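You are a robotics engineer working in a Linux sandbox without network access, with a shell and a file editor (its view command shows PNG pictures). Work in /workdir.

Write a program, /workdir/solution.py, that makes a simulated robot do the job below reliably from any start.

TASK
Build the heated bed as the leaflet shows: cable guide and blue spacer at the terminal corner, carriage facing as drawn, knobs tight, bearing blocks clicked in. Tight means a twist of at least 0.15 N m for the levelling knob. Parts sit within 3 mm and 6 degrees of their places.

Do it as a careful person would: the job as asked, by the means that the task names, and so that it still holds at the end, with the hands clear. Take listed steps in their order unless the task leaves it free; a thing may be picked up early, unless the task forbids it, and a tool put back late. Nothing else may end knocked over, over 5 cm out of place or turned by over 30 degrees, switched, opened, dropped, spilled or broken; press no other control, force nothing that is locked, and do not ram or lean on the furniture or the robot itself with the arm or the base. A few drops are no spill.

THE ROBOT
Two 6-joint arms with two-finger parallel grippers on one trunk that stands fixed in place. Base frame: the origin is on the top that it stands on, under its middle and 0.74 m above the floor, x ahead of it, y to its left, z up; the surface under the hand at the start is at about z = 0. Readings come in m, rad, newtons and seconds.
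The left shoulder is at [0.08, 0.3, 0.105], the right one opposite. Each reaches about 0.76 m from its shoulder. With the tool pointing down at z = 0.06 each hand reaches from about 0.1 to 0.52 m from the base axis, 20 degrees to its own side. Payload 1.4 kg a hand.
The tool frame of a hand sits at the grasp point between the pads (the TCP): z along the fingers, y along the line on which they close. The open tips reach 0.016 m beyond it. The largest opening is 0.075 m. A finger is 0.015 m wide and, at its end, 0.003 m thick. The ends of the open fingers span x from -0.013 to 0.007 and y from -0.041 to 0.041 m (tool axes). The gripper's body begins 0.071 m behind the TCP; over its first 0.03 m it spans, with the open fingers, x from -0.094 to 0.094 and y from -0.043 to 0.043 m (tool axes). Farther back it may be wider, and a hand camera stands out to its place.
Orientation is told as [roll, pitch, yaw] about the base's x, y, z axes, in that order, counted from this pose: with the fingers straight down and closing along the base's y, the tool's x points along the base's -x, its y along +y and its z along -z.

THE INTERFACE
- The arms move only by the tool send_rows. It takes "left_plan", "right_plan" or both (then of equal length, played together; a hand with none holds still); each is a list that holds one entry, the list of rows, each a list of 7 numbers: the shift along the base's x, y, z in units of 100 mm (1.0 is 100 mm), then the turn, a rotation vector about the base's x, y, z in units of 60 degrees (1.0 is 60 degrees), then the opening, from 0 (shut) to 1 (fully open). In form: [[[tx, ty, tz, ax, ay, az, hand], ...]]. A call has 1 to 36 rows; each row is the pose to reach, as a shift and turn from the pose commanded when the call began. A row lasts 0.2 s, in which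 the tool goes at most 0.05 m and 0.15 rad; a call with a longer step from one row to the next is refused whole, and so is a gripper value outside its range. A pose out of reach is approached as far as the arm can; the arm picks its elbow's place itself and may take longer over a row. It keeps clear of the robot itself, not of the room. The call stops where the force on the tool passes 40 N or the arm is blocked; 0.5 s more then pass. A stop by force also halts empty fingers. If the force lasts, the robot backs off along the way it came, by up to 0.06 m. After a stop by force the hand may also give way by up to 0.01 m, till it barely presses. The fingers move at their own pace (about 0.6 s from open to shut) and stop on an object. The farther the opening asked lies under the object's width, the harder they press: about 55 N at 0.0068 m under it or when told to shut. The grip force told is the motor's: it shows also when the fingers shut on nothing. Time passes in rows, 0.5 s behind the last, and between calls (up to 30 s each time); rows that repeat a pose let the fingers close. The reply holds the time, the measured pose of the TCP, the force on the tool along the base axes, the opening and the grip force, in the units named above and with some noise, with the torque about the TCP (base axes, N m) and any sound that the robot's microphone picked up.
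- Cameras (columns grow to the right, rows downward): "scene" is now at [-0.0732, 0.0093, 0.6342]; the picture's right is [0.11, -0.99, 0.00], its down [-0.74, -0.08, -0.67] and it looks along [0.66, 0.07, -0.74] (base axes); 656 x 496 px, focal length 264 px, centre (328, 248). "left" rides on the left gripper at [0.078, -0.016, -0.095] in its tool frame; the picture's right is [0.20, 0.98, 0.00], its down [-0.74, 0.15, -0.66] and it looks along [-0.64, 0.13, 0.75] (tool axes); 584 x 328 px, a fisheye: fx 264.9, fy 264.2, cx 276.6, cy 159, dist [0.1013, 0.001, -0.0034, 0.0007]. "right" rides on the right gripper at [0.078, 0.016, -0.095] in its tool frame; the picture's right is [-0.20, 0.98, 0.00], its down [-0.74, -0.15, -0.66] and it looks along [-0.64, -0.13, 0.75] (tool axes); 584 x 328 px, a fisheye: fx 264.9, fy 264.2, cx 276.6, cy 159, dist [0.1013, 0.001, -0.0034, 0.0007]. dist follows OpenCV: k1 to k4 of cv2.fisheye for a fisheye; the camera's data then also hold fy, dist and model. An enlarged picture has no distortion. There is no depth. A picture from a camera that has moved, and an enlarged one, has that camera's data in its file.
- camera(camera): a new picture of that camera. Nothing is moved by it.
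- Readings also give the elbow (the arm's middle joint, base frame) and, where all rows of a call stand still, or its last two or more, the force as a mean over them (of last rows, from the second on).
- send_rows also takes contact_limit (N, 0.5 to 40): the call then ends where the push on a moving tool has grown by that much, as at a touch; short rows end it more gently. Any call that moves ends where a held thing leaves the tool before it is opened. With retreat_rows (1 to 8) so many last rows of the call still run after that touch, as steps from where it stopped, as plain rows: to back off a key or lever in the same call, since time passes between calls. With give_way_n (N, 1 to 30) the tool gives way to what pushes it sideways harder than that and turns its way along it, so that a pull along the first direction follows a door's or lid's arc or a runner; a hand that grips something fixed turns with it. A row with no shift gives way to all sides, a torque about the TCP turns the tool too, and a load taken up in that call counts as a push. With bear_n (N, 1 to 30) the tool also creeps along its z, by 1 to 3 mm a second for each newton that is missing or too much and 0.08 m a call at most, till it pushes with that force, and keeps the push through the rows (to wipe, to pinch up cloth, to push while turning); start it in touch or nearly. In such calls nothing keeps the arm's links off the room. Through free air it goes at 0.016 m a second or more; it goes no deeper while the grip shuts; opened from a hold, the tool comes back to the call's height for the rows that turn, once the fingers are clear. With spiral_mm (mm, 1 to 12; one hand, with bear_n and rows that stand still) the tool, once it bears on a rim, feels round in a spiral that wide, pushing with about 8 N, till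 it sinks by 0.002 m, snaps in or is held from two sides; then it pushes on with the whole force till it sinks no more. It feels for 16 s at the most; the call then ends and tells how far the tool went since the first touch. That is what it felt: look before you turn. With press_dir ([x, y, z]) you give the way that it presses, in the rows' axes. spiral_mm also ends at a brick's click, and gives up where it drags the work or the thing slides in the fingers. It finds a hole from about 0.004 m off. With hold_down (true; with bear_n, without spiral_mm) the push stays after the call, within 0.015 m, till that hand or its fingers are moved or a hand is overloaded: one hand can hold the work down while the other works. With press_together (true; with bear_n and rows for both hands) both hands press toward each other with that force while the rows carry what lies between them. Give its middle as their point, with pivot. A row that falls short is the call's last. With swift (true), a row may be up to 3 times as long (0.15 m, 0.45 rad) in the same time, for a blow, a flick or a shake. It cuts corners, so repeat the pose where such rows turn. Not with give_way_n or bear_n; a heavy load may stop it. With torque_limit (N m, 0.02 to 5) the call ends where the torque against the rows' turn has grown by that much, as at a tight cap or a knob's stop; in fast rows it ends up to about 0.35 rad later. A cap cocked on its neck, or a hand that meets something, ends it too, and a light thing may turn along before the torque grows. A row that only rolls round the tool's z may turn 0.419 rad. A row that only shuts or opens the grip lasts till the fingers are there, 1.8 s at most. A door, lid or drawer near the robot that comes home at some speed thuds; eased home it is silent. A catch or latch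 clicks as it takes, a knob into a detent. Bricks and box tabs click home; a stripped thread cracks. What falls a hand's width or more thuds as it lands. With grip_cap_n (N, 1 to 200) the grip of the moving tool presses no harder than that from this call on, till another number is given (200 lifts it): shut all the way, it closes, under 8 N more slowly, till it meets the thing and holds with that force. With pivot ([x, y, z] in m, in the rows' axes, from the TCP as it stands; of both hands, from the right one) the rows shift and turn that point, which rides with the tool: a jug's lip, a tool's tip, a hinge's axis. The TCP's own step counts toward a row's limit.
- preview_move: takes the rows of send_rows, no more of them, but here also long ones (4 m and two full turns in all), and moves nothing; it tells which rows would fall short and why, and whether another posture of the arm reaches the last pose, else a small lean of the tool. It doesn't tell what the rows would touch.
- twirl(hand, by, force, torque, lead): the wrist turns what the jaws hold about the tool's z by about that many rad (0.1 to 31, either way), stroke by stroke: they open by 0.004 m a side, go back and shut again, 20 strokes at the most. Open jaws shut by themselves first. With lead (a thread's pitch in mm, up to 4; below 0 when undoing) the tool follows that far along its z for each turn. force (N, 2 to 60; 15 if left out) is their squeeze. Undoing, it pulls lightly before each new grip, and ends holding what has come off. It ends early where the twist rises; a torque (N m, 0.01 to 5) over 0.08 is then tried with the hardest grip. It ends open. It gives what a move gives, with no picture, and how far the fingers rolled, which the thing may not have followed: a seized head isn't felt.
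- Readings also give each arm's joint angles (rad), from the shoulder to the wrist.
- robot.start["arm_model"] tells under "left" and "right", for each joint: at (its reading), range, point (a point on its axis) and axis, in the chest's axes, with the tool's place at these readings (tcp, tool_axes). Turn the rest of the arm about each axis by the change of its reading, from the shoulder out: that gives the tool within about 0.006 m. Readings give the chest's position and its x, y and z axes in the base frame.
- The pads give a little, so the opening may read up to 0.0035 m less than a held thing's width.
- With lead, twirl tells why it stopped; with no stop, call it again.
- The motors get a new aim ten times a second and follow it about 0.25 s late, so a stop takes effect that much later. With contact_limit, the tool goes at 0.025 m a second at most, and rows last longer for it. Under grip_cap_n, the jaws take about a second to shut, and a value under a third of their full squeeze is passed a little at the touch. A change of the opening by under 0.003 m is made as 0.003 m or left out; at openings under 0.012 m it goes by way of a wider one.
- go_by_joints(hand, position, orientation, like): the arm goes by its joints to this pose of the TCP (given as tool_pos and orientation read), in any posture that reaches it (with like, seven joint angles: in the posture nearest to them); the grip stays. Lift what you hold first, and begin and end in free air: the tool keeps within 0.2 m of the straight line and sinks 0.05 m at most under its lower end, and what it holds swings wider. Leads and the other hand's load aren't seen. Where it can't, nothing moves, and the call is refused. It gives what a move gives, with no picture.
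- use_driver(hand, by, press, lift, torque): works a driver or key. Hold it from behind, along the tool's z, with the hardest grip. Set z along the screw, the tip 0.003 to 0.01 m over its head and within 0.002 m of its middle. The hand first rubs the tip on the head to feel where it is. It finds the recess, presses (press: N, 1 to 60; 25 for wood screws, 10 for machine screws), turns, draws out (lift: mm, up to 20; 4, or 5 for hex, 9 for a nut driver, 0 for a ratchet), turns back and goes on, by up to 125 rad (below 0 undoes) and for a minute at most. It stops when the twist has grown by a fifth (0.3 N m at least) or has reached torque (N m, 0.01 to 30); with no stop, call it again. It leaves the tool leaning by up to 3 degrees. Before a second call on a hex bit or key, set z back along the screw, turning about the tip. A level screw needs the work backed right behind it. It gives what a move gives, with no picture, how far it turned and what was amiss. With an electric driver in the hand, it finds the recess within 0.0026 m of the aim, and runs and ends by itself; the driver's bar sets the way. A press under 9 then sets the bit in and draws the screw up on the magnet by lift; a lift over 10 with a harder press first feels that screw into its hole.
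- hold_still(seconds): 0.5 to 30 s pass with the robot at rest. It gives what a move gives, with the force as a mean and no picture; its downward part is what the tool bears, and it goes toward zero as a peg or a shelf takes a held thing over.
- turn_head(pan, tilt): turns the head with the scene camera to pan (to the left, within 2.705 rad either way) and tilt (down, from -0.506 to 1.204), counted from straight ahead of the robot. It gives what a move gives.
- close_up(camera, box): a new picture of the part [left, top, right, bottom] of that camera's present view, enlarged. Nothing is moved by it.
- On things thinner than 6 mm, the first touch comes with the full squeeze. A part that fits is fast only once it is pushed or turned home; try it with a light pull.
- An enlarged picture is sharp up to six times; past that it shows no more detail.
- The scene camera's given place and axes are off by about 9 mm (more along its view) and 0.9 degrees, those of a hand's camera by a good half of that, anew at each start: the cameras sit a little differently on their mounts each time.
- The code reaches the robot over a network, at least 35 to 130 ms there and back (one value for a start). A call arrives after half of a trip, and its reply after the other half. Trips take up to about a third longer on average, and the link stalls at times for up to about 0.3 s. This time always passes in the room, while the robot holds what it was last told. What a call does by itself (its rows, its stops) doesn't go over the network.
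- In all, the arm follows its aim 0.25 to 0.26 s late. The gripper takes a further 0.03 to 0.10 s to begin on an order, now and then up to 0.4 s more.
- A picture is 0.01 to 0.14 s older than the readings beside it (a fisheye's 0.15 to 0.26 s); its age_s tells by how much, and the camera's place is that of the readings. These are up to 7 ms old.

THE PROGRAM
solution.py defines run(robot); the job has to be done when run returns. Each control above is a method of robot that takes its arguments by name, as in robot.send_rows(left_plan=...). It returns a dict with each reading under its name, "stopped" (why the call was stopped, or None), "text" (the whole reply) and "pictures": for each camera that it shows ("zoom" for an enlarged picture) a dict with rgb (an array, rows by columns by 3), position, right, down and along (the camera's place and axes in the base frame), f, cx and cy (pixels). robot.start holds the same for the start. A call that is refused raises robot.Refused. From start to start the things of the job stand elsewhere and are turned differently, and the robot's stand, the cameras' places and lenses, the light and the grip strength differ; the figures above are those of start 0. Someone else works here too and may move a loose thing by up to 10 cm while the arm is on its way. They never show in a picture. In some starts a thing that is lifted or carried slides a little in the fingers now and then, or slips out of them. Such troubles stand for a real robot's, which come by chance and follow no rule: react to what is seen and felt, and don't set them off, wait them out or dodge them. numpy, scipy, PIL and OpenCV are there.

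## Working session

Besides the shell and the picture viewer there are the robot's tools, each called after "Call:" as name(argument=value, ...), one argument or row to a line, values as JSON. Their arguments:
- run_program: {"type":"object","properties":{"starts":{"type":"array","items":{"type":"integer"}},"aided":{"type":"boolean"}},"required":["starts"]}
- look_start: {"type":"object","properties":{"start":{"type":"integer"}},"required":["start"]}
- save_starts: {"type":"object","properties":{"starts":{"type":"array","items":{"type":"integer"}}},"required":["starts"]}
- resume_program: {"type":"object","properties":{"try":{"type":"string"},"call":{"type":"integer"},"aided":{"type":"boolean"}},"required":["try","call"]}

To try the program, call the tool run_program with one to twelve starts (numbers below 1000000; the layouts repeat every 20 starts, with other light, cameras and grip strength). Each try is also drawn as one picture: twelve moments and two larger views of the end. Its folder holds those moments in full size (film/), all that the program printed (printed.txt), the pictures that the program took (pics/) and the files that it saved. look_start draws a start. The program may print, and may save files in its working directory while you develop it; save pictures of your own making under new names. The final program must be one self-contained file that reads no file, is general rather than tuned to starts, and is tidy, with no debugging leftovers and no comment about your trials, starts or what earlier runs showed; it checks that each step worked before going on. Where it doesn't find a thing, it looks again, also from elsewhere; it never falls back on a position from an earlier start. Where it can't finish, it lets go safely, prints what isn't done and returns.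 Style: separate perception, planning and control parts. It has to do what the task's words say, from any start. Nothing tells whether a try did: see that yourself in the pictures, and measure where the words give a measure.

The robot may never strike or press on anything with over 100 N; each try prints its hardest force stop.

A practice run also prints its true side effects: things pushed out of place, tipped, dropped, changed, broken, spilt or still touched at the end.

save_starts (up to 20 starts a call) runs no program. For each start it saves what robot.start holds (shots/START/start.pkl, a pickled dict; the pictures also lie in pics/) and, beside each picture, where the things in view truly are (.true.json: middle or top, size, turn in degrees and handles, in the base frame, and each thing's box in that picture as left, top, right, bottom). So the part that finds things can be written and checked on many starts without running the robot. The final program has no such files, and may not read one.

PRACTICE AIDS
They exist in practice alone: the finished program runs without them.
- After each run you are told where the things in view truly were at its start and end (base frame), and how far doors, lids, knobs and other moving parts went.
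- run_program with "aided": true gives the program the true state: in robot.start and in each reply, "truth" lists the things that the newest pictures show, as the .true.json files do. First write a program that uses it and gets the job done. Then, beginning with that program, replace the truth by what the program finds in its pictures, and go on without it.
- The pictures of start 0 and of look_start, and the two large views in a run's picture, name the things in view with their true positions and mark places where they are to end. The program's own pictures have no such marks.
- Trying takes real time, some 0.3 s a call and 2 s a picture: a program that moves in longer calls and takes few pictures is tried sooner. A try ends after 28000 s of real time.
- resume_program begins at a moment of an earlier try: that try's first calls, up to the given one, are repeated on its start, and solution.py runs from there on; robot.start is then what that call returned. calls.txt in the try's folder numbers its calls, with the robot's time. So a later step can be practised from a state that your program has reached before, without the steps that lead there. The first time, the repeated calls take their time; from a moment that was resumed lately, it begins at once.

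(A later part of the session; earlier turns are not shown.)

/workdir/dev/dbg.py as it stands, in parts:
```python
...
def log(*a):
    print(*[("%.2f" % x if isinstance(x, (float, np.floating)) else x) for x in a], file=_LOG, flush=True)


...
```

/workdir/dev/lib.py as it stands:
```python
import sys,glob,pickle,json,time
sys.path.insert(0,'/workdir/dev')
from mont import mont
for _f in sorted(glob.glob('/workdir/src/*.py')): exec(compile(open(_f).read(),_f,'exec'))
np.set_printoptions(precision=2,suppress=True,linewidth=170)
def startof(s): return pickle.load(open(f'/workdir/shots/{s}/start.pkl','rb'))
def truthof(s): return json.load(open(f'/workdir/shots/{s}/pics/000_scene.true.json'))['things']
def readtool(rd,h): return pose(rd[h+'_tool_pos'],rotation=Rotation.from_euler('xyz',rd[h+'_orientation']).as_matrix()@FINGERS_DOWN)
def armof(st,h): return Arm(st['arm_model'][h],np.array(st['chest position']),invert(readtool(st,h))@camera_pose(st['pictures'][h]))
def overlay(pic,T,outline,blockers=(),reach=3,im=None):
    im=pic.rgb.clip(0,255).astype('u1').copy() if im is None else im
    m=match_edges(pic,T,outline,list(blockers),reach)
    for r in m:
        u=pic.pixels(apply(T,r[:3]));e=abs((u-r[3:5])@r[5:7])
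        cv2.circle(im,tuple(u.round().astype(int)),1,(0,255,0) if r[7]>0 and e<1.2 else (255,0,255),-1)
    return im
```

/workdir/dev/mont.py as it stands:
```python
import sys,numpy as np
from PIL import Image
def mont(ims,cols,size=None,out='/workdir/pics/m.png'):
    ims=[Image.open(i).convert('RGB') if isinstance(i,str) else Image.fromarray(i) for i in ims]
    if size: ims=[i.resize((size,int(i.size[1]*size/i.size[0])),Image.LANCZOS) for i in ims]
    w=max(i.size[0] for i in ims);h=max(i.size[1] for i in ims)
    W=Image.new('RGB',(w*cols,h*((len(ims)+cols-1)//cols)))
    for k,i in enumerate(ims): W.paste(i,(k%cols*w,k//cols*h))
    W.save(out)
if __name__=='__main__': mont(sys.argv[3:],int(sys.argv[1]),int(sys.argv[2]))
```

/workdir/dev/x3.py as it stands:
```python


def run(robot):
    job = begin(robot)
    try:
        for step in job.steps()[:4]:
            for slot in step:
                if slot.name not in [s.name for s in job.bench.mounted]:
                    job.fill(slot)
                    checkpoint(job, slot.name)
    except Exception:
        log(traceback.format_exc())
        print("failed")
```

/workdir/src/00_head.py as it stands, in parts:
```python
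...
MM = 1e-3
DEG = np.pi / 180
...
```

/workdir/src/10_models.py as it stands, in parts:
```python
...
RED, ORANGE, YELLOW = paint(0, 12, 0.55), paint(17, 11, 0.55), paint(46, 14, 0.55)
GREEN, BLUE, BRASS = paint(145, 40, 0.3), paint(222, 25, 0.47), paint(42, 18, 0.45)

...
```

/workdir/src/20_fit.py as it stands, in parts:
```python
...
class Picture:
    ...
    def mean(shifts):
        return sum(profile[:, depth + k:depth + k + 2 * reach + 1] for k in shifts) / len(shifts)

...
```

View /workdir/runs/015_start0/d002_cable_guide.jpg

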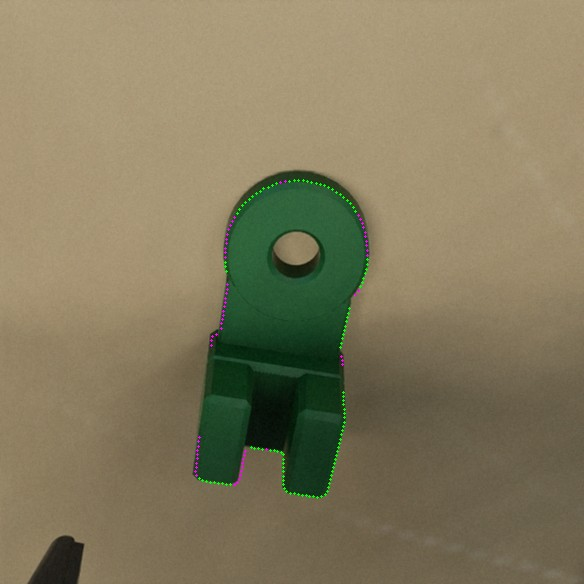

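```bash
cd /workdir && cat src/20_fit.py; sed -n 120,230p src/00_head.py
```

```text
# ----------------------------------------------------------------------------
# Perception
# ----------------------------------------------------------------------------

Fit = namedtuple("Fit", "pose support count spread")
TABLE_TINT = np.array([1.0, 0.90, 0.71])


def camera_pose(data):
    u, _, v = np.linalg.svd(np.c_[data["right"], data["down"], data["along"]])
    return pose(data["position"], rotation=u @ v)


def white_balance(table_pixels):
    """Channel gains that give the table top its usual tint."""
    pixels = table_pixels.reshape(-1, 3).astype(float)
    pixels = pixels[(pixels[:, 0] > 1.04 * pixels[:, 2]) & (pixels[:, 0] < 2.1 * pixels[:, 2])
                    & (pixels[:, 1] > 70)]
    if len(pixels) < 50:
        return np.ones(3)
    gains = TABLE_TINT / np.median(pixels / pixels[:, 1:2], axis=0)
    return gains / gains[1]


class Picture:
    """An undistorted, white-balanced picture with the camera's pose as it was read."""

    def __init__(self, data, gains):
        self.rgb = (data["rgb"] * gains).astype(np.float32)
        self.f = data["f"]
        self.middle = np.array([data["cx"], data["cy"]]) - 0.5
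        self.size = np.array(self.rgb.shape[1::-1])
        self.read_pose = camera_pose(data)

    def pixels(self, points):
        """Where points of the camera's frame appear."""
        return self.f * points[..., :2] / np.maximum(points[..., 2:], MM) + self.middle

    def shows(self, points, border=4):
        pixels = self.pixels(points)
        return (points[..., 2] > 0.02) & ((pixels >= border) & (pixels < self.size - border)).all(-1)

    def colours(self, pixels):
        grid = pixels.astype(np.float32)
        return cv2.remap(self.rgb, grid[..., 0], grid[..., 1], cv2.INTER_LINEAR, borderMode=cv2.BORDER_REPLICATE)

    def ground_point(self, camera, pixel, height):
        """Where a pixel's sight line comes down to the given height."""
        ray = camera[:3, :3] @ np.r_[(pixel - self.middle) / self.f, 1]
        return camera[:3, 3] + ray * (height - camera[2, 3]) / min(ray[2], -1e-6)

    def window(self, middle, span):
        """The part of the picture around a pixel."""
        part = copy(self)
        part.corner = np.maximum(middle.astype(int) - span, 0)
        part.area = np.s_[part.corner[1]:int(middle[1]) + span, part.corner[0]:int(middle[0]) + span]
        part.rgb, part.middle = self.rgb[part.area], self.middle - part.corner
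        return part

    def cover(self, solids):
        """The mask of the pixels that solids of the camera's frame cover."""
        mask = np.zeros(self.rgb.shape[:2], np.uint8)
        for solid in solids:
            if solid.corners[:, 2].max() > 0.01:
                outline = cv2.convexHull(np.clip(self.pixels(solid.corners), -3e4, 3e4).astype(np.float32))
                outline -= 0.6 * unit(outline - outline.mean(0))
                cv2.fillConvexPoly(mask, (outline * 16).round().astype(np.int32), 1, cv2.LINE_8, 4)
        return mask


def find_edges(picture, pixels, normals, reach, test):
    """Searches along each normal for the colour step that passes the test.

    Returns the offsets in pixels and whether such a step was found.
    """
    depth = 3 if reach < 9 else 6
    steps = np.arange(-reach - depth, reach + depth + 1.0)
    line = pixels[:, None] + steps[None, :, None] * normals[:, None]
    aside = normals[:, None, ::-1] * [1, -1]
    profile = sum(picture.colours(line + k * aside) for k in (-1, 0, 1)) / 3

    def mean(shifts):
        return sum(profile[:, depth + k:depth + k + 2 * reach + 1] for k in shifts) / len(shifts)

    inner, outer = mean(range(-depth, -1)), mean(range(2, depth + 1))
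    passed = test(inner, outer)
    contrast = np.maximum(((mean([1]) - mean([-1])) * unit(outer - inner)).sum(-1), 0)
    offsets = steps[depth:-depth]
    best = np.argmax(passed * np.sqrt(contrast) * np.exp(-0.5 * (offsets / reach) ** 2), axis=1)
    rows = np.arange(len(best))
    window = profile[rows[:, None], best[:, None] + depth + np.arange(-3, 4)]
    rise = np.maximum(np.diff(np.einsum("nkc,nc->nk", window, (outer - inner)[rows, best])), 0)
    weight = np.maximum(rise - 0.3 * rise.max(1, keepdims=True), 0)
    fine = weight @ np.arange(-2.5, 3) / (weight.sum(1) + 1e-9)
    return offsets[best] + fine, (passed[rows, best] > 0.35) & (contrast[rows, best] > 3)


def match_edges(picture, guess, outline, blockers, reach):
    """Pairs the visible edge samples of a model with edges in the picture.

    Each row holds the model's point, the pixel found, the edge's normal and a
    weight, which is nought where nothing was found.
    """
    back = invert(guess)
    eye, blockers = back[:3, 3], placed(blockers, back)
    rows = [np.zeros((0, 8))]
    for edges, test, weight in outline(eye, picture.f, reach):
        edges = unhidden(edges[picture.shows(apply(guess, edges[:, :3]))], blockers, eye, MM)
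        if not len(edges):
            continue
        pixels = picture.pixels(apply(guess, edges[:, :3]))
        along, out = (picture.pixels(apply(guess, edges[:, :3] + 0.1 * MM * unit(edges[:, k:k + 3]))) - pixels
                      for k in (3, 6))
        normals = unit(along[:, ::-1] * [1, -1])
        normals *= np.where((normals * out).sum(1) < 0, -1, 1)[:, None]
        offsets, found = find_edges(picture, pixels, normals, reach, test)
        rows.append(np.c_[edges[:, :3], pixels + offsets[:, None] * normals, normals, weight * found])
    return np.vstack(rows)


def fit_pose(pictures, guess, outline, blockers, leeway, reaches):
    """Fits a model's pose in the camera's frame to pictures taken from one place.

    leeway holds the standard deviations of the guess along and about the
    model's axes; reaches are the search ranges of the rounds, in pixels.
    """
    current = guess
    stiffness = np.diag(1 / np.square(leeway))
    for reach in reaches:
        matches = [match_edges(picture, current, outline, blockers, reach) for picture in pictures]
        focal = np.concatenate([np.full(len(m), p.f) for m, p in zip(matches, pictures)])
        sights = np.vstack([(m[:, 3:5] - p.middle) / p.f for m, p in zip(matches, pictures)])
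        matches = np.vstack(matches)
        points, normals, weights = matches[:, :3], matches[:, 5:7], matches[:, 7]
        if np.count_nonzero(weights) < 12:
            return Fit(guess, 0.0, 0, np.diag(np.square(leeway)))
        scale = max(0.6, reach / 3)
        # Neighbouring samples err alike, so together they count as some hundred independent ones.
        share = min(1.0, 150 / weights.sum()) / (0.6 * scale) ** 2
        for width in (3 * scale, 2 * scale, scale, scale):
            seen = apply(current, points)
            flat = seen[:, :2] / seen[:, 2:]
            errors = focal * ((flat - sights) * normals).sum(1)
            pull = (focal / seen[:, 2])[:, None] * np.c_[normals, -(normals * flat).sum(1)] @ current[:3, :3]
            jacobian = np.c_[pull, np.cross(points, pull)]
            trust = share * weights / (1 + (errors / width) ** 2) ** 2
            normal = jacobian.T @ (jacobian * trust[:, None]) + stiffness
            gradient = jacobian.T @ (trust * errors) + stiffness @ motion_vector(invert(guess) @ current)
            current = current @ motion(-np.linalg.solve(normal, gradient))
    good = (weights > 0) & (abs(errors) < 1.2)
    return Fit(current, good.mean(), int(good.sum()), np.linalg.inv(normal))


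def fisheye_box(lens, points):
    """The square part of a hand camera's picture that holds the points of its frame."""
    aside = np.linalg.norm(points[:, :2], axis=1) + 1e-9
    angle = np.arctan2(aside, points[:, 2])
    bent = angle * (1 + sum(k * angle ** (2 * n + 2) for n, k in enumerate(lens["dist"])))
    pixels = points[:, :2] * (bent / aside)[:, None] * [lens["f"], lens["fy"]] + [lens["cx"], lens["cy"]]
    half = np.clip(np.ptp(pixels, axis=0).max() / 2 + 12, 45, 160)
    middle = np.clip((pixels.min(0) + pixels.max(0)) / 2, half, np.array([584, 328]) - half)
    return [int(round(value)) for value in np.r_[middle - half, middle + half]]
    count = max(2, int(np.linalg.norm(end - start) / step))
    share = (np.arange(count)[:, None] + 0.5) / count
    return np.c_[start + share * (end - start), np.tile(np.r_[unit(end - start), outward], (count, 1))]


def rectangle_edges(x0, x1, y0, y1, z, step, trim=0.0):
    """The sides at y0, x1, y1 and x0 of a level rectangle, without its corners."""
    return [line_edges((x0 + trim, y0, z), (x1 - trim, y0, z), (0, -1, 0), step),
            line_edges((x1, y0 + trim, z), (x1, y1 - trim, z), (1, 0, 0), step),
            line_edges((x0 + trim, y1, z), (x1 - trim, y1, z), (0, 1, 0), step),
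            line_edges((x0, y0 + trim, z), (x0, y1 - trim, z), (-1, 0, 0), step)]


def circle_edges(centre, radius, step):
    angles = np.linspace(0, 2 * np.pi, max(12, int(2 * np.pi * radius / step)), endpoint=False)
    out = np.c_[np.cos(angles), np.sin(angles), 0 * angles]
    return np.c_[centre + radius * out, np.cross(UP, out), out]


class Solid:
    """A convex body given by its corners."""

    def __init__(self, corners):
        corners = np.asarray(corners, float)
        hull = ConvexHull(corners)
        self.corners = corners[np.sort(hull.vertices)]
        pairs = np.unique(np.sort(hull.simplices[:, [0, 1, 1, 2, 2, 0]].reshape(-1, 2)), axis=0)
        self.seams = np.searchsorted(np.sort(hull.vertices), pairs)
        self.planes = np.unique(hull.equations.round(7), axis=0)
        self.centre = self.corners.mean(0)
        self.radius = np.linalg.norm(self.corners - self.centre, axis=1).max()

    def moved(self, transform):
        other = copy(self)
        other.corners = apply(transform, self.corners)
        other.planes = self.planes @ invert(transform)
        other.centre = apply(transform, self.centre)
        return other

    def distance(self, points):
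        """A lower bound of the distance to the body; negative inside."""
        return (points @ self.planes[:, :3].T + self.planes[:, 3]).max(-1)

    def hides(self, eye, points, margin, beyond=False):
        """Whether the sight lines to the points (or on past them) meet the body."""
        rays = points - eye
        aside = np.linalg.norm(np.cross(unit(rays), self.centre - eye), axis=1)
        near = np.flatnonzero(aside < self.radius + 2 * abs(margin))
        room = margin - self.planes[:, :3] @ eye - self.planes[:, 3]
        rate = rays[near] @ self.planes[:, :3].T
        share = room / np.where(abs(rate) < 1e-12, 1e-12, rate)
        enter = np.where(rate < 0, share, 0).max(1, initial=0)
        leave = np.where(rate >= 0, share, np.inf).min(1, initial=np.inf if beyond else 1)
        hidden = np.zeros(len(points), bool)
        hidden[near] = enter < leave
        return hidden

    def rim(self, eye, step):
        """Edge samples along the body's silhouette as seen from the eye."""
        along = unit(self.centre - eye)
        across = unit(np.cross(along, np.eye(3)[np.argmin(abs(along))]))
        rays = self.corners - eye
        flat = np.c_[rays @ across, rays @ np.cross(along, across)] / np.maximum(rays @ along, MM)[:, None]
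        order = cv2.convexHull((flat * 1000).astype(np.float32), returnPoints=False)[:, 0]
        start = self.corners[order]
        side = np.roll(start, -1, axis=0) - start
        length = np.linalg.norm(np.cross(side, along), axis=1) + 1e-12
        ends = np.cumsum(length)
        at = np.arange(step / 2, ends[-1], step)
        index = np.searchsorted(ends, at)
        points = start[index] + side[index] * (1 - (ends[index] - at) / length[index])[:, None]
        return np.c_[points, unit(side[index]), points - self.centre]


def box(x0, x1, y0, y1, z0, z1, bevel=0.0):
    """A box with bevelled edges; all measures in mm."""
    middle = np.array([x0 + x1, y0 + y1, z0 + z1]) / 2
    half = abs(np.array([x1 - x0, y1 - y0, z1 - z0])) / 2
    return Solid([(middle + np.multiply(signs, half - bevel * (1 - axis))) * MM
                  for signs in product((-1, 1), repeat=3) for axis in np.eye(3)])


def cylinder(radius, z0, z1, bevel=0.0, at=(0, 0), sides=40):
    """An upright cylinder with bevelled rims; all measures in mm."""
    angles = np.linspace(0, 2 * np.pi, sides, endpoint=False)
    rings = ((radius - bevel, z0), (radius, z0 + bevel), (radius, z1 - bevel), (radius - bevel, z1))
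    return Solid(np.vstack([np.c_[at[0] + r * np.cos(angles), at[1] + r * np.sin(angles), np.full(sides, z)]
                            for r, z in rings]) * MM)


def prism(outline, z0, z1):
    """An upright prism on a convex outline; all measures in mm."""
    return Solid([np.array([x, y, z]) * MM for x, y in outline for z in (z0, z1)])


def placed(solids, transform):
    return [solid.moved(transform) for solid in solids]


def unhidden(edges, solids, eye, margin, beyond=False):
    """The edge samples that none of the solids hides."""
    for solid in solids:
        edges = edges[~solid.hides(eye, edges[:, :3], margin, beyond)]
    return edges


def silhouette(solids, eye, step, fillers=()):
    """Edge samples of the outline of several solids taken as one body."""
    bodies = list(solids) + list(fillers)
    return np.vstack([unhidden(solid.rim(eye, step), [b for b in bodies if b is not solid], eye, 0.25 * MM, True)
                      for solid in solids])
```

```bash
cd /workdir && ls runs/015_start0/pics | tail -4; python3 - <<'EOF'
import sys; sys.path.insert(0,'dev')
from lib import *
from PIL import Image
im=np.array(Image.open('runs/015_start0/d002_cable_guide.jpg')).astype(float)
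for y in range(166,190,2):
    c=im[y,305:312].mean(0); r,g,b=c
    print(y,c,'hue %.0f sat %.2f'%(np.arctan2(3**.5*(g-b),2*r-g-b)/DEG,(c.max()-c.min())/(c.max()+4)))
for y,x in ((420,265),(440,150),(560,500),(300,200),(400,360)):
    c=im[y:y+3,x:x+5].mean((0,1)); r,g,b=c
    print(y,x,c,'hue %.0f sat %.2f'%(np.arctan2(3**.5*(g-b),2*r-g-b)/DEG,(c.max()-c.min())/(c.max()+4)))
EOF
```

```text
059_zoom.json
059_zoom.png
060_zoom.json
060_zoom.png
166 [164.14 146.86 114.  ] hue 40 sat 0.30
168 [161.   145.43 114.71] hue 41 sat 0.28
170 [126.57 119.57  91.29] hue 49 sat 0.27
172 [51.   56.29 30.71] hue 71 sat 0.42
174 [38.14 55.86 30.71] hue 103 sat 0.42
176 [37.86 55.57 31.14] hue 105 sat 0.41
178 [37.29 57.   30.86] hue 106 sat 0.43
180 [15.86 99.   17.71] hue 121 sat 0.81
182 [ 43.43 139.57  44.43] hue 121 sat 0.67
184 [34.29 99.43 43.43] hue 127 sat 0.63
186 [41.57 89.86 59.43] hue 141 sat 0.51
188 [41.   91.71 54.86] hue 135 sat 0.53
420 265 [ 7.87 17.87  9.87] hue 131 sat 0.46
440 150 [120.8 106.8  80.8] hue 40 sat 0.32
560 500 [118.33 111.27  89.8 ] hue 46 sat 0.23
300 200 [149.2 133.2 100.2] hue 41 sat 0.32
400 360 [85.87 77.87 56.87] hue 45 sat 0.32
```

```bash
cd /workdir && sed -i 's/paint(145, 40, 0.3)/paint(133, 51, 0.3)/' src/10_models.py && python3 - <<'EOF'
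p='/workdir/src/20_fit.py'; s=open(p).read()
s=s.replace("good = (weights > 0) & (abs(errors) < 1.2)","good = (weights > 0) & (abs(errors) < np.maximum(1.2, 0.3 * MM * focal / seen[:, 2]))")
open(p,'w').write(s)
EOF
python3 dev/build.py dev/x3.py runs/013_start0/ck_prepared.pkl
```

```text
resume at call 42 of runs/013_start0
1821 lines
```

Call:
resume_program(
  try="013_start0",
  call=42,
)

```text
start 0: the program ran to its end; ended at 159 s after 121 calls; force stops 0; side effects: hb spacer2 is still touched; picture: runs/016_start0/film.png
truly, at the start (base frame, m): heated bed middle [0.337, 0.079, 0.017], turned -98.0 degrees; cable guide middle [0.261, -0.076, 0.009], turned -102.0 degrees; short spacer middle [0.184, -0.162, 0.007], turned -26.0 degrees; tall spacer middle [0.236, -0.205, 0.009], turned 34.0 degrees; tall spacer middle [0.212, -0.121, 0.009], turned -67.0 degrees; tall spacer middle [0.301, -0.198, 0.009], turned 10.0 degrees; bed carriage middle [0.301, 0.373, 0.014], turned 91.0 degrees; levelling knob middle [0.306, -0.289, 0.007], turned -72.0 degrees; levelling knob middle [0.456, -0.113, 0.007], turned -100.0 degrees; levelling knob middle [0.389, -0.098, 0.007], turned -151.0 degrees; levelling knob middle [0.384, -0.204, 0.007], turned 29.0 degrees; bearing block middle [0.496, -0.182, 0.013], turned 165.0 degrees; bearing block middle [0.563, -0.173, 0.013], turned 79.0 degrees; bearing block middle [0.61, -0.293, 0.013], turned 43.0 degrees; leaflet middle [0.619, 0.09, 0.133], turned -90.0 degrees
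truly, at the end (base frame, m): heated bed middle [0.337, 0.079, 0.017], turned -98.0 degrees; cable guide middle [0.442, 0.151, 0.013], turned -98.0 degrees; tall spacer middle [0.236, -0.205, 0.009], turned 34.0 degrees; tall spacer middle [0.264, 0.174, 0.043], turned -115.0 degrees; tall spacer middle [0.301, -0.198, 0.009], turned 10.0 degrees; bed carriage middle [0.301, 0.373, 0.014], turned 91.0 degrees; levelling knob middle [0.306, -0.289, 0.007], turned -72.0 degrees; levelling knob middle [0.456, -0.113, 0.007], turned -100.0 degrees; levelling knob middle [0.389, -0.098, 0.007], turned -151.0 degrees; levelling knob middle [0.384, -0.204, 0.007], turned 29.0 degrees; bearing block middle [0.496, -0.182, 0.013], turned 165.0 degrees; bearing block middle [0.563, -0.173, 0.013], turned 79.0 degrees; bearing block middle [0.61, -0.293, 0.013], turned 43.0 degrees; filament guide middle [0.235, -0.802, 0.045], turned -90.0 degrees; leaflet middle [0.619, 0.09, 0.133], turned -90.0 degrees; spool roller middle [0.235, -0.854, 0.02], turned 0.0 degrees
failed
```

```bash
cd /workdir && cat > dev/lg.sh <<'EOF'
#!/bin/bash
# lg.sh run [from-pattern]
cut -c1-${W:-230} runs/$1*/log.txt | sed -e 's/  */ /g' | grep -v '^ parts\|^ tile'
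EOF
chmod +x dev/lg.sh; dev/lg.sh 016 | tail -n +20
```

```text
 .60 t78.5 l n2 d[ -2.03 -1.11 -11.04] at[457.09 128.17 69.72] y-7.8 F[ 9.1 -3.8 1.5] w17.5/16 Tz0.01 
 fit cable guide ['d007'] [438.3 131.2 49.5 | -98.0 0.2] -> [437.9 131.2 49.7 | -98.2 0.5] 0.84 102 [0.02 0.09 0.13]
 in tool [21.1 0.1 17.6 | -89.8 172.5] -> [21.5 -0.0 17.3 | -89.6 172.2]
 fit heated bed ['d008'] [343.9 57.2 0.0 | -98.1 0.0] -> [343.4 56.6 0.8 | -98.2 0.4] 0.99 275 [0.11 0.11 0.49]
 fit heated bed ['d009', 'd010'] [343.4 56.6 0.8 | -98.2 0.4] -> [343.8 56.6 -0.2 | -98.3 0.9] 0.80 402 [0.08 0.07 0.33]
 .63 t79.7 l n1 d[ 1.15 -2.05 -2.92] at[458.16 126.92 66.26] y-8.0 F[ 6.4 -1.8 1.6] w17.5/16 Tz0.00 
 .64 t80.6 l n1 d[ 0.31 -0.92 -2.97] at[458.06 124.78 63.72] y-8.2 F[ 5. -1.1 2.7] w17.5/16 Tz-0.09 
 .65 t81.3 l n1 d[ 0.37 0.49 -2.99] at[457.76 124.71 61.22] y-8.2 F[ 8.1 -3.3 2.4] w17.5/16 Tz0.00 
 .66 t82.1 l n1 d[ 0.56 0.55 -1.49] at[458.55 125.52 59.8 ] y-8.0 F[ 9.2 -3.8 1.8] w17.5/17 Tz0.01 
 centred True [ 0.06 0.14 -33.71]
 .67 t83.0 l n1 d[ 0.05 0.02 -2. ] at[458.34 125.15 57.9 ] y-8.0 F[ 4.7 -1.9 1.3] w17.5/16 Tz0.00 
 .68 t83.7 l n1 d[ 0.18 0.27 -2.01] at[458.24 125.26 56.1 ] y-8.0 F[ 4.3 -1.8 0.2] w17.5/17 Tz0.00 
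 .69 t84.5 l n1 d[ 0.24 0.19 -2.01] at[458.45 125.57 55.89] y-8.0 F[-0.1 0.7 0.1] w17.5/16 Tz0.02 
 .70 t85.3 l n1 d[ 0.11 -0. -2.01] at[458.95 125.57 55.98] y-8.0 F[ 4.1 -1.1 1.4] w17.5/16 Tz-0.02 
 .71 t86.0 l n1 d[-0.22 -0.01 -2.02] at[458.65 125.59 53.99] y-8.0 F[ 4. -1. 1.7] w17.5/16 Tz0.02 
 .72 t86.8 l n1 d[-0.02 -0.02 -1.93] at[458.75 125.31 52.88] y-8.0 F[ 2.4 -0.8 1.5] w17.5/16 Tz-0.02 
 .73 t87.6 l n1 d[-0.09 0.18 -1.52] at[458.55 125.12 52.19] y-7.9 F[ 1.8 -0.1 0.2] w17.5/17 Tz0.00 
 .74 t88.3 l n1 d[-0.01 -0.06 -6.02] at[458.64 125.66 47.18] y-7.9 F[1. 0.1 0.6] w17.5/16 Tz0.01 
 .75 t89.1 l n1 d[-0.01 -0.06 -6.03] at[458.56 125.4 44.79] y-7.9 F[-0.5 1.7 1.3] w17.5/16 Tz0.00 
 .76 t89.9 l n1 d[-0.01 -0.06 -6.02] at[459.16 126.13 39.73] y-7.7 F[-0.7 -1. 2.8] w17.5/16 Tz0.01 
 .77 t90.7 l n1 d[-0.01 -0.06 -6.02] at[458.98 126. 33.74] y-7.9 F[ 0.3 -0.1 1.6] w17.5/16 Tz0.03 
 .78 t91.4 l n1 d[-0.01 -0.06 -6.02] at[458.97 126.36 27.15] y-7.9 F[-5.3 1.5 0.3] w17.5/16 Tz0.04 
 .79 t92.2 l n1 d[-0. -0.02 -2.1 ] at[458.68 125.09 25.84] y-8.0 F[0.9 0.4 3. ] w17.5/17 Tz0.07 
 .80 t93.0 l n1 d[-0. -0.01 -1.51] at[458.78 125.2 25.05] y-8.0 F[-4.7 0.9 2.1] w17.5/16 Tz0.02 
 down [-0.16 0.39 1.02 -0.18 -0.02 0.06]
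 .81 t93.9 l n1 d[0. 0. 0.] at[458.78 125.29 25.06] y-8.0 F[-0.3 0.8 0.9] w24.5/0 Tz-0.01 
 .82 t95.1 l n3 d[ 0.02 0.48 45.05] at[459.49 125.66 55.47] y-7.9 F[-5.4 3.3 -2.2] w24.5/0 Tz0.06 
 .83 t95.9 l n1 d[-0.68 -0.23 14.66] at[458.18 125.06 66.17] y-8.1 F[-0.9 1.1 -2.2] w24.5/0 Tz-0.02 
 fit heated bed ['d011'] [343.8 56.6 0.0 | -98.3 0.0] -> [343.0 55.8 2.1 | -98.2 0.4] 1.00 300 [0.11 0.1 0.42]
 fit heated bed ['d012', 'd013'] [343.0 55.8 2.1 | -98.2 0.4] -> [343.1 55.9 2.1 | -98.4 0.1] 0.95 479 [0.06 0.07 0.28]
 fit cable guide ['d014'] [439.6 127.6 6.3 | -98.4 0.1] -> [441.9 128.1 4.2 | -98.7 2.3] 0.99 140 [0.03 0.1 0.18]
 seat cable guide [-0.82 2.18 -2.11 -2.26 -0.75 -0.37]
CHECKPOINT cable guide calls 85 time 95.90 real 31
 preview [181.1 -165.0 27.5 | 105.9 163.8] every row is in reach
leg blue spacer left 0 15.00 [191.0 -186.1 0.0 | 0.0 0.0] [439.6 127.6 8.0 | -8.4 0.0] 0.86 -0.29
 .87 t100.0 l n12 d[-269.67 -312.02 14.33] at[ 193.15 -182.81 90.95] y-74.5 F[-2.7 11.1 -5.1] w30.5/0 Tz-0.03 
 .88 t101.1 l n3 d[ -3.25 -0.17 -30.04] at[ 190.17 -179.99 62.16] y-75.2 F[ 1.4 -3. 2.5] w30.5/0 Tz0.10 
 fit blue spacer ['d016'] [190.9 -187.5 0.0 | 0.0 0.0] -> [189.4 -184.2 4.2 | -0.0 0.7] 1.00 195 [0.02 0.05 0.07]
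 preview [179.6 -163.1 27.6 | 105.9 163.8] every row is in reach
 .93 t103.4 l n2 d[ -1.07 -0.14 -20.84] at[ 189.04 -181.8 42.42] y-75.3 F[ 0.5 -2.5 1.8] w30.5/0 Tz0.05 
 .94 t104.2 l n1 d[-0.39 0.64 -8.01] at[ 188.38 -180.37 33.65] y-75.3 F[ 0.4 -2.7 1.1] w30.5/0 Tz0.08 
 .95 t105.0 l n1 d[ 0.04 -0.27 -7.45] at[ 188.31 -179.65 25.86] y-75.2 F[-1.7 4.2 -0.6] w30.5/0 Tz0.01 
 .96 t105.7 l n1 d[ 0.11 -0.64 -0.5 ] at[ 188. -179.75 25.86] y-75.3 F[-0.5 1.3 1.5] w30.5/0 Tz0.00 
 .97 t106.5 l n1 d[ 0.31 -0.57 -0.5 ] at[ 187.92 -179.74 24.88] y-75.2 F[ 1.2 -0.3 1.1] w30.5/0 Tz-0.05 
 .98 t107.2 l n1 d[ 0.37 -0.57 0. ] at[ 188.42 -180.34 23.48] y-75.2 F[-1.6 5.2 -0.9] w30.5/0 Tz0.02 
 fit blue spacer ['d017'] [189.4 -184.2 4.2 | -0.0 0.0] -> [188.4 -183.9 4.4 | -0.0 0.6] 0.75 191 [0.02 0.05 0.04]
 .101 t109.7 l n1 d[0. 0. 0.] at[ 189.31 -182.85 23.14] y-74.8 F[-3.2 10.1 0.2] w14.6/9 Tz0.03 {'grip_cap_n': 8} 
 .102 t110.7 l n2 d[ 0.09 0.32 23.01] at[ 188.65 -182.38 40.25] y-75.0 F[-0.6 1.1 -0.8] w14.6/9 Tz0.01 
 .103 t114.0 l n13 d[252.13 315.85 35.86] at[441.08 126.55 78.84] y-82.5 F[ 5.7 -2.1 1.7] w14.6/9 Tz0.08 
 .104 t115.0 l n2 d[ -1.67 1.69 -14.06] at[435.47 128.41 64.26] y-83.5 F[ 3.8 -2.7 0.6] w14.6/9 Tz0.06 
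 fit blue spacer ['d018'] [434.9 127.1 45.5 | -8.6 1.0] -> [434.5 126.6 45.2 | -8.6 2.0] 0.89 85 [0.09 0.12 0.11]
 in tool [4.1 -0.0 18.3 | 104.5 165.0] -> [3.8 -0.5 18.7 | 104.3 164.7]
 fit heated bed ['d019'] [343.1 55.9 0.0 | -98.4 0.0] -> [344.1 57.3 1.3 | -98.0 0.0] 0.99 308 [0.11 0.1 0.12]
 fit heated bed ['d020', 'd021'] [344.1 57.3 1.3 | -98.0 0.0] -> [344.0 57.4 1.4 | -98.1 0.1] 0.98 594 [0.05 0.03 0.06]
 .108 t116.1 l n1 d[ 3.22 1.99 -2.95] at[437.86 130.13 60.3 ] y-83.2 F[ 5.7 -3.4 2.3] w14.6/9 Tz0.05 
 .109 t116.9 l n1 d[ 1.34 0.42 -1.96] at[439.15 130.03 58.88] y-83.2 F[ 3. -1.8 0.8] w14.6/9 Tz0.02 
 .110 t117.7 l n1 d[ 0.5 0.5 -0.48] at[438.25 130.94 58.27] y-83.1 F[ 3.5 -1.3 0.9] w14.6/9 Tz0.01 
 .111 t118.4 l n1 d[ 1.08 -0.1 -0.5 ] at[438.45 131.04 58.27] y-83.1 F[ 2.4 -1.1 1.2] w14.6/8 Tz0.02 
 .112 t119.2 l n1 d[ 0.95 -0.16 -0.5 ] at[439.25 130.84 58.36] y-82.9 F[ 2.2 -1.1 -0.7] w14.6/9 Tz-0.08 
 .113 t120.1 l n1 d[ 0.43 -0.02 -0.51] at[440.76 130.14 58.53] y-83.0 F[ 0.2 -0.6 -0.2] w14.6/9 Tz0.03 
 .114 t120.8 l n1 d[-0.55 0.43 -0.52] at[440.95 130.43 58.54] y-83.0 F[ 1.5 -0.6 0.4] w14.6/9 Tz0.01 
 .115 t121.6 l n1 d[-0.67 0.24 -0.52] at[440.85 130.44 58.53] y-83.0 F[-1.2 -0.2 -1.4] w14.6/9 Tz-0.02 
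 centred False [ -1.07 0.42 -30.22]
 .116 t122.4 l n1 d[-0.61 0.22 -2.02] at[440.65 130.83 58.15] y-82.8 F[-6.2 0.6 -1.7] w14.6/9 Tz-0.07 
 .117 t123.1 l n1 d[-0.48 -0.04 -2.01] at[440.85 130.94 58.04] y-83.0 F[-1.9 1.3 -0.3] w14.6/9 Tz0.00 
 .118 t123.9 l n1 d[-0.61 -0.11 -2.02] at[440.96 131.34 57.75] y-82.9 F[-4.8 0.3 -1.4] w14.6/9 Tz0.01 
 .119 t124.7 l n1 d[-0.68 -0.37 -2.01] at[440.95 131.24 57.55] y-82.9 F[-0.1 0.8 0.7] w14.6/9 Tz0.00 
 .120 t125.4 l n1 d[-0.67 -0.31 -2.01] at[438.95 130.59 55.45] y-83.1 F[-2.1 0.7 0.7] w14.6/9 Tz-0.01 
 .121 t126.2 l n1 d[ 0.63 0.13 -2.02] at[439.16 131.5 53.2 ] y-83.0 F[-1.1 0.6 0.1] w14.6/9 Tz0.01 
 .122 t127.0 l n1 d[ 0.5 -0.47 -1.99] at[439.96 131.7 51.6 ] y-83.0 F[-1. 0. 0.5] w14.6/9 Tz-0.01 
 .123 t127.7 l n1 d[-0.02 -0.6 -1.49] at[440.46 131.42 50.29] y-82.9 F[-0.2 -0.4 1.3] w14.6/9 Tz0.01 
 .124 t128.5 l n1 d[-0. -0.06 -6.01] at[440.57 131.27 46.08] y-82.9 F[0.2 0.3 1.3] w14.8/11 Tz0.02 
 .125 t129.8 l n1 d[-0. -0.06 -6.02] at[440.27 131.36 37.8 ] y-83.0 F[ 0.9 -0.5 0.9] w15.4/7 Tz0.01 
 .126 t130.7 l n1 d[-0. -0.06 -6.02] at[440.27 131.69 33.32] y-82.9 F[-4.4 1.1 0.8] w15.4/7 Tz-0.03 
 .127 t131.4 l n1 d[-0.01 -0.06 -6.02] at[440.37 131.65 27.94] y-82.9 F[ 0.3 -0.7 3.1] w15.4/7 Tz0.03 
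 down [-0.46 -0.84 0.38 -0.09 0.09 -0.05]
 .128 t132.4 l n1 d[0. 0. 0.] at[436.47 131.08 27.17] y-82.9 F[-1.6 0.6 1. ] w22.4/0 Tz-0.01 
 .129 t133.6 l n3 d[ 0.03 0.43 41.09] at[438.38 130.1 52.17] y-82.9 F[-0.4 -0.2 -2.3] w22.4/0 Tz-0.03 
 .130 t134.4 l n1 d[-1.87 1.13 16.09] at[437.75 129.82 70.87] y-83.1 F[ 3.4 -1.4 -1.7] w22.4/0 Tz-0.07 
 fit heated bed ['d022'] [344.0 57.4 0.0 | -98.1 0.0] -> [344.0 57.3 1.8 | -98.1 0.2] 1.00 297 [0.12 0.09 0.14]
 fit heated bed ['d023', 'd024'] [344.0 57.3 1.8 | -98.1 0.2] -> [343.9 57.3 1.6 | -98.1 0.1] 0.98 551 [0.05 0.04 0.06]
 fit blue spacer ['d025'] [440.0 129.5 9.6 | -98.1 0.1] -> [439.2 130.1 9.8 | -98.1 0.3] 0.95 119 [0.07 0.04 0.13]
 seat blue spacer [-0.47 -0.82 0.23 0.36 -0.31 0. ]
CHECKPOINT blue spacer calls 134 time 134.40 real 66
 preview [210.9 -124.6 27.9 | 105.8 170.9] every row is in reach
leg orange spacer 3 left 0 8.00 [220.1 -144.1 0.0 | 0.0 0.0] [271.7 153.4 4.0 | -38.1 0.0] 0.94 0.30
 .136 t138.8 l n10 d[-218.78 -276.07 8.35] at[ 222.17 -138.28 87.06] y-75.5 F[-3.1 7.1 -1.6] w30.4/0 Tz-0.10 
 .137 t139.9 l n3 d[ -2.67 -4.51 -24.94] at[ 218.97 -142.72 65.54] y-74.7 F[ 1.6 -0.3 2.2] w30.4/0 Tz-0.05 
 fit orange spacer ['d027'] [218.3 -145.3 0.0 | 0.0 0.0] -> [217.1 -143.0 3.9 | -0.0 0.4] 1.00 199 [0.02 0.05 0.1 ]
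 preview [207.9 -123.5 27.9 | 105.8 170.9] every row is in reach
 .142 t141.9 l n2 d[ -2.01 1.6 -21.31] at[ 214.81 -140.13 33.59] y-74.9 F[ 2.8 -7.9 1.8] w30.4/0 Tz0.00 
 .143 t142.7 l n1 d[ 1.2 -0.8 -0.94] at[ 215.03 -140.37 29.38] y-74.9 F[ 2. -5.3 0.3] w30.4/0 Tz0.01 
 .144 t143.7 l n1 d[ 1.06 -0.64 -0.95] at[ 215.61 -141.55 29.21] y-74.9 F[ 3.8 -10.1 1. ] w30.4/0 Tz-0.06 
 .145 t144.5 l n1 d[ 0.66 0.13 -2.15] at[ 216.31 -141.13 27.52] y-74.8 F[ 1.4 -3.6 0.3] w30.4/0 Tz0.01 
 fit orange spacer ['d028'] [217.1 -143.0 3.9 | -0.0 0.0] -> [218.8 -142.4 4.7 | -0.0 0.6] 0.98 260 [0.02 0.03 0.05]
 .148 t146.6 l n1 d[0. 0. 0.] at[ 217.6 -141.42 27.19] y-75.1 F[ 1.8 -4.3 0.5] w14.1/11 Tz0.02 {'grip_cap_n': 8} 
 .149 t147.6 l n2 d[ 0.08 0.32 23.01] at[ 218.05 -142.49 45.38] y-75.1 F[ 0. 0.4 -2.8] w14.1/12 Tz0.01 
 .150 t150.2 l n10 d[ 55.2 299.95 37. ] at[276.05 152.03 93.97] y-112.9 F[ 2.3 -3.5 1.7] w14.1/12 Tz0.10 
 .151 t151.4 l n3 d[ -4.11 2.07 -25.53] at[268.98 156.58 69.04] y-113.1 F[ 2.4 -1.1 0.9] w14.0/11 Tz0.02 
 fit orange spacer ['d029'] [267.6 154.9 46.5 | -38.0 0.4] -> [267.4 154.8 46.6 | -38.0 0.6] 0.67 63 [0.08 0.14 0.22]
 in tool [1.9 -0.0 22.4 | 104.7 172.4] -> [1.8 -0.3 22.4 | 104.7 171.9]
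 fit heated bed ['d030'] [343.9 57.3 0.0 | -98.1 0.0] -> [343.2 57.4 -1.0 | -98.2 0.3] 1.00 286 [0.1 0.06 0.15]
 fit heated bed ['d031', 'd032'] [343.2 57.4 -1.0 | -98.2 0.3] -> [343.2 57.5 -1.0 | -98.2 0.3] 0.99 623 [0.04 0.03 0.06]
 .155 t152.5 l n1 d[ 2.46 -0.58 -3.02] at[270.97 155.87 68.22] y-113.2 F[-1.1 -0.3 1.3] w14.0/11 Tz0.03 
 .156 t153.3 l n1 d[ 0.58 -0.6 -3.02] at[271.87 154.99 66.11] y-113.3 F[ 0.2 -1. 2.7] w14.0/11 Tz0.03 
 .157 t154.3 l n1 d[-0. -0.03 -3.03] at[272.17 154.92 63.72] y-113.3 F[0. 0. 2.2] w14.0/11 Tz0.02 
 .158 t155.0 l n1 d[-0.2 0.01 -3.03] at[272.16 155.31 61.17] y-113.5 F[ 0.2 -1.1 2.5] w14.0/12 Tz0.05 
 .159 t155.8 l n1 d[-0.2 -0.25 -1.5 ] at[271.56 155.26 58.99] y-113.6 F[-0.2 0.2 2.3] w14.0/11 Tz0.00 
 centred True [ 0.39 -0.28 -33.07]
 .160 t156.6 l n1 d[ 0.19 -0.21 -2. ] at[271.86 154.68 57.69] y-113.6 F[ 0.6 -0.3 2.2] w14.1/11 Tz0.00 
 .161 t157.3 l n1 d[-0. 0.18 -2. ] at[272.66 154.8 55.58] y-113.3 F[ 0.5 -0.2 2.4] w14.0/11 Tz0.01 
 .162 t158.1 l n1 d[-0.53 0.09 -2. ] at[272.26 154.41 55.38] y-113.3 F[-0.2 0.2 3.5] w14.0/11 Tz-0.04 
 .163 t158.9 l n1 d[-0.27 0.35 -2.01] at[272.26 154.71 55.07] y-113.1 F[ 2.5 -1.6 6.3] w14.3/13 Tz-0.02 
Traceback (most recent call last):
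 File "solution.py", line 1814, in run
 job.fill(slot)
 ~~~~~~~~^^^^^^
 File "solution.py", line 1708, in fill
 return self.mount(hand, slot)
 ~~~~~~~~~~^^^^^^^^^^^^
 File "solution.py", line 1698, in mount
 goal = self.engage(hand, slot)
 File "solution.py", line 1683, in engage
 raise Trouble(f"the {slot.name} does not go on")
<run_path>.Trouble: the orange spacer 3 does not go on
```

```bash
cd /workdir && python3 dev/mont.py 3 560 runs/016_start0/d029* runs/016_start0/d032* runs/016_start0/d018* runs/016_start0/d025* runs/016_start0/d014* runs/016_start0/d028*
```

```text
(no output)
```

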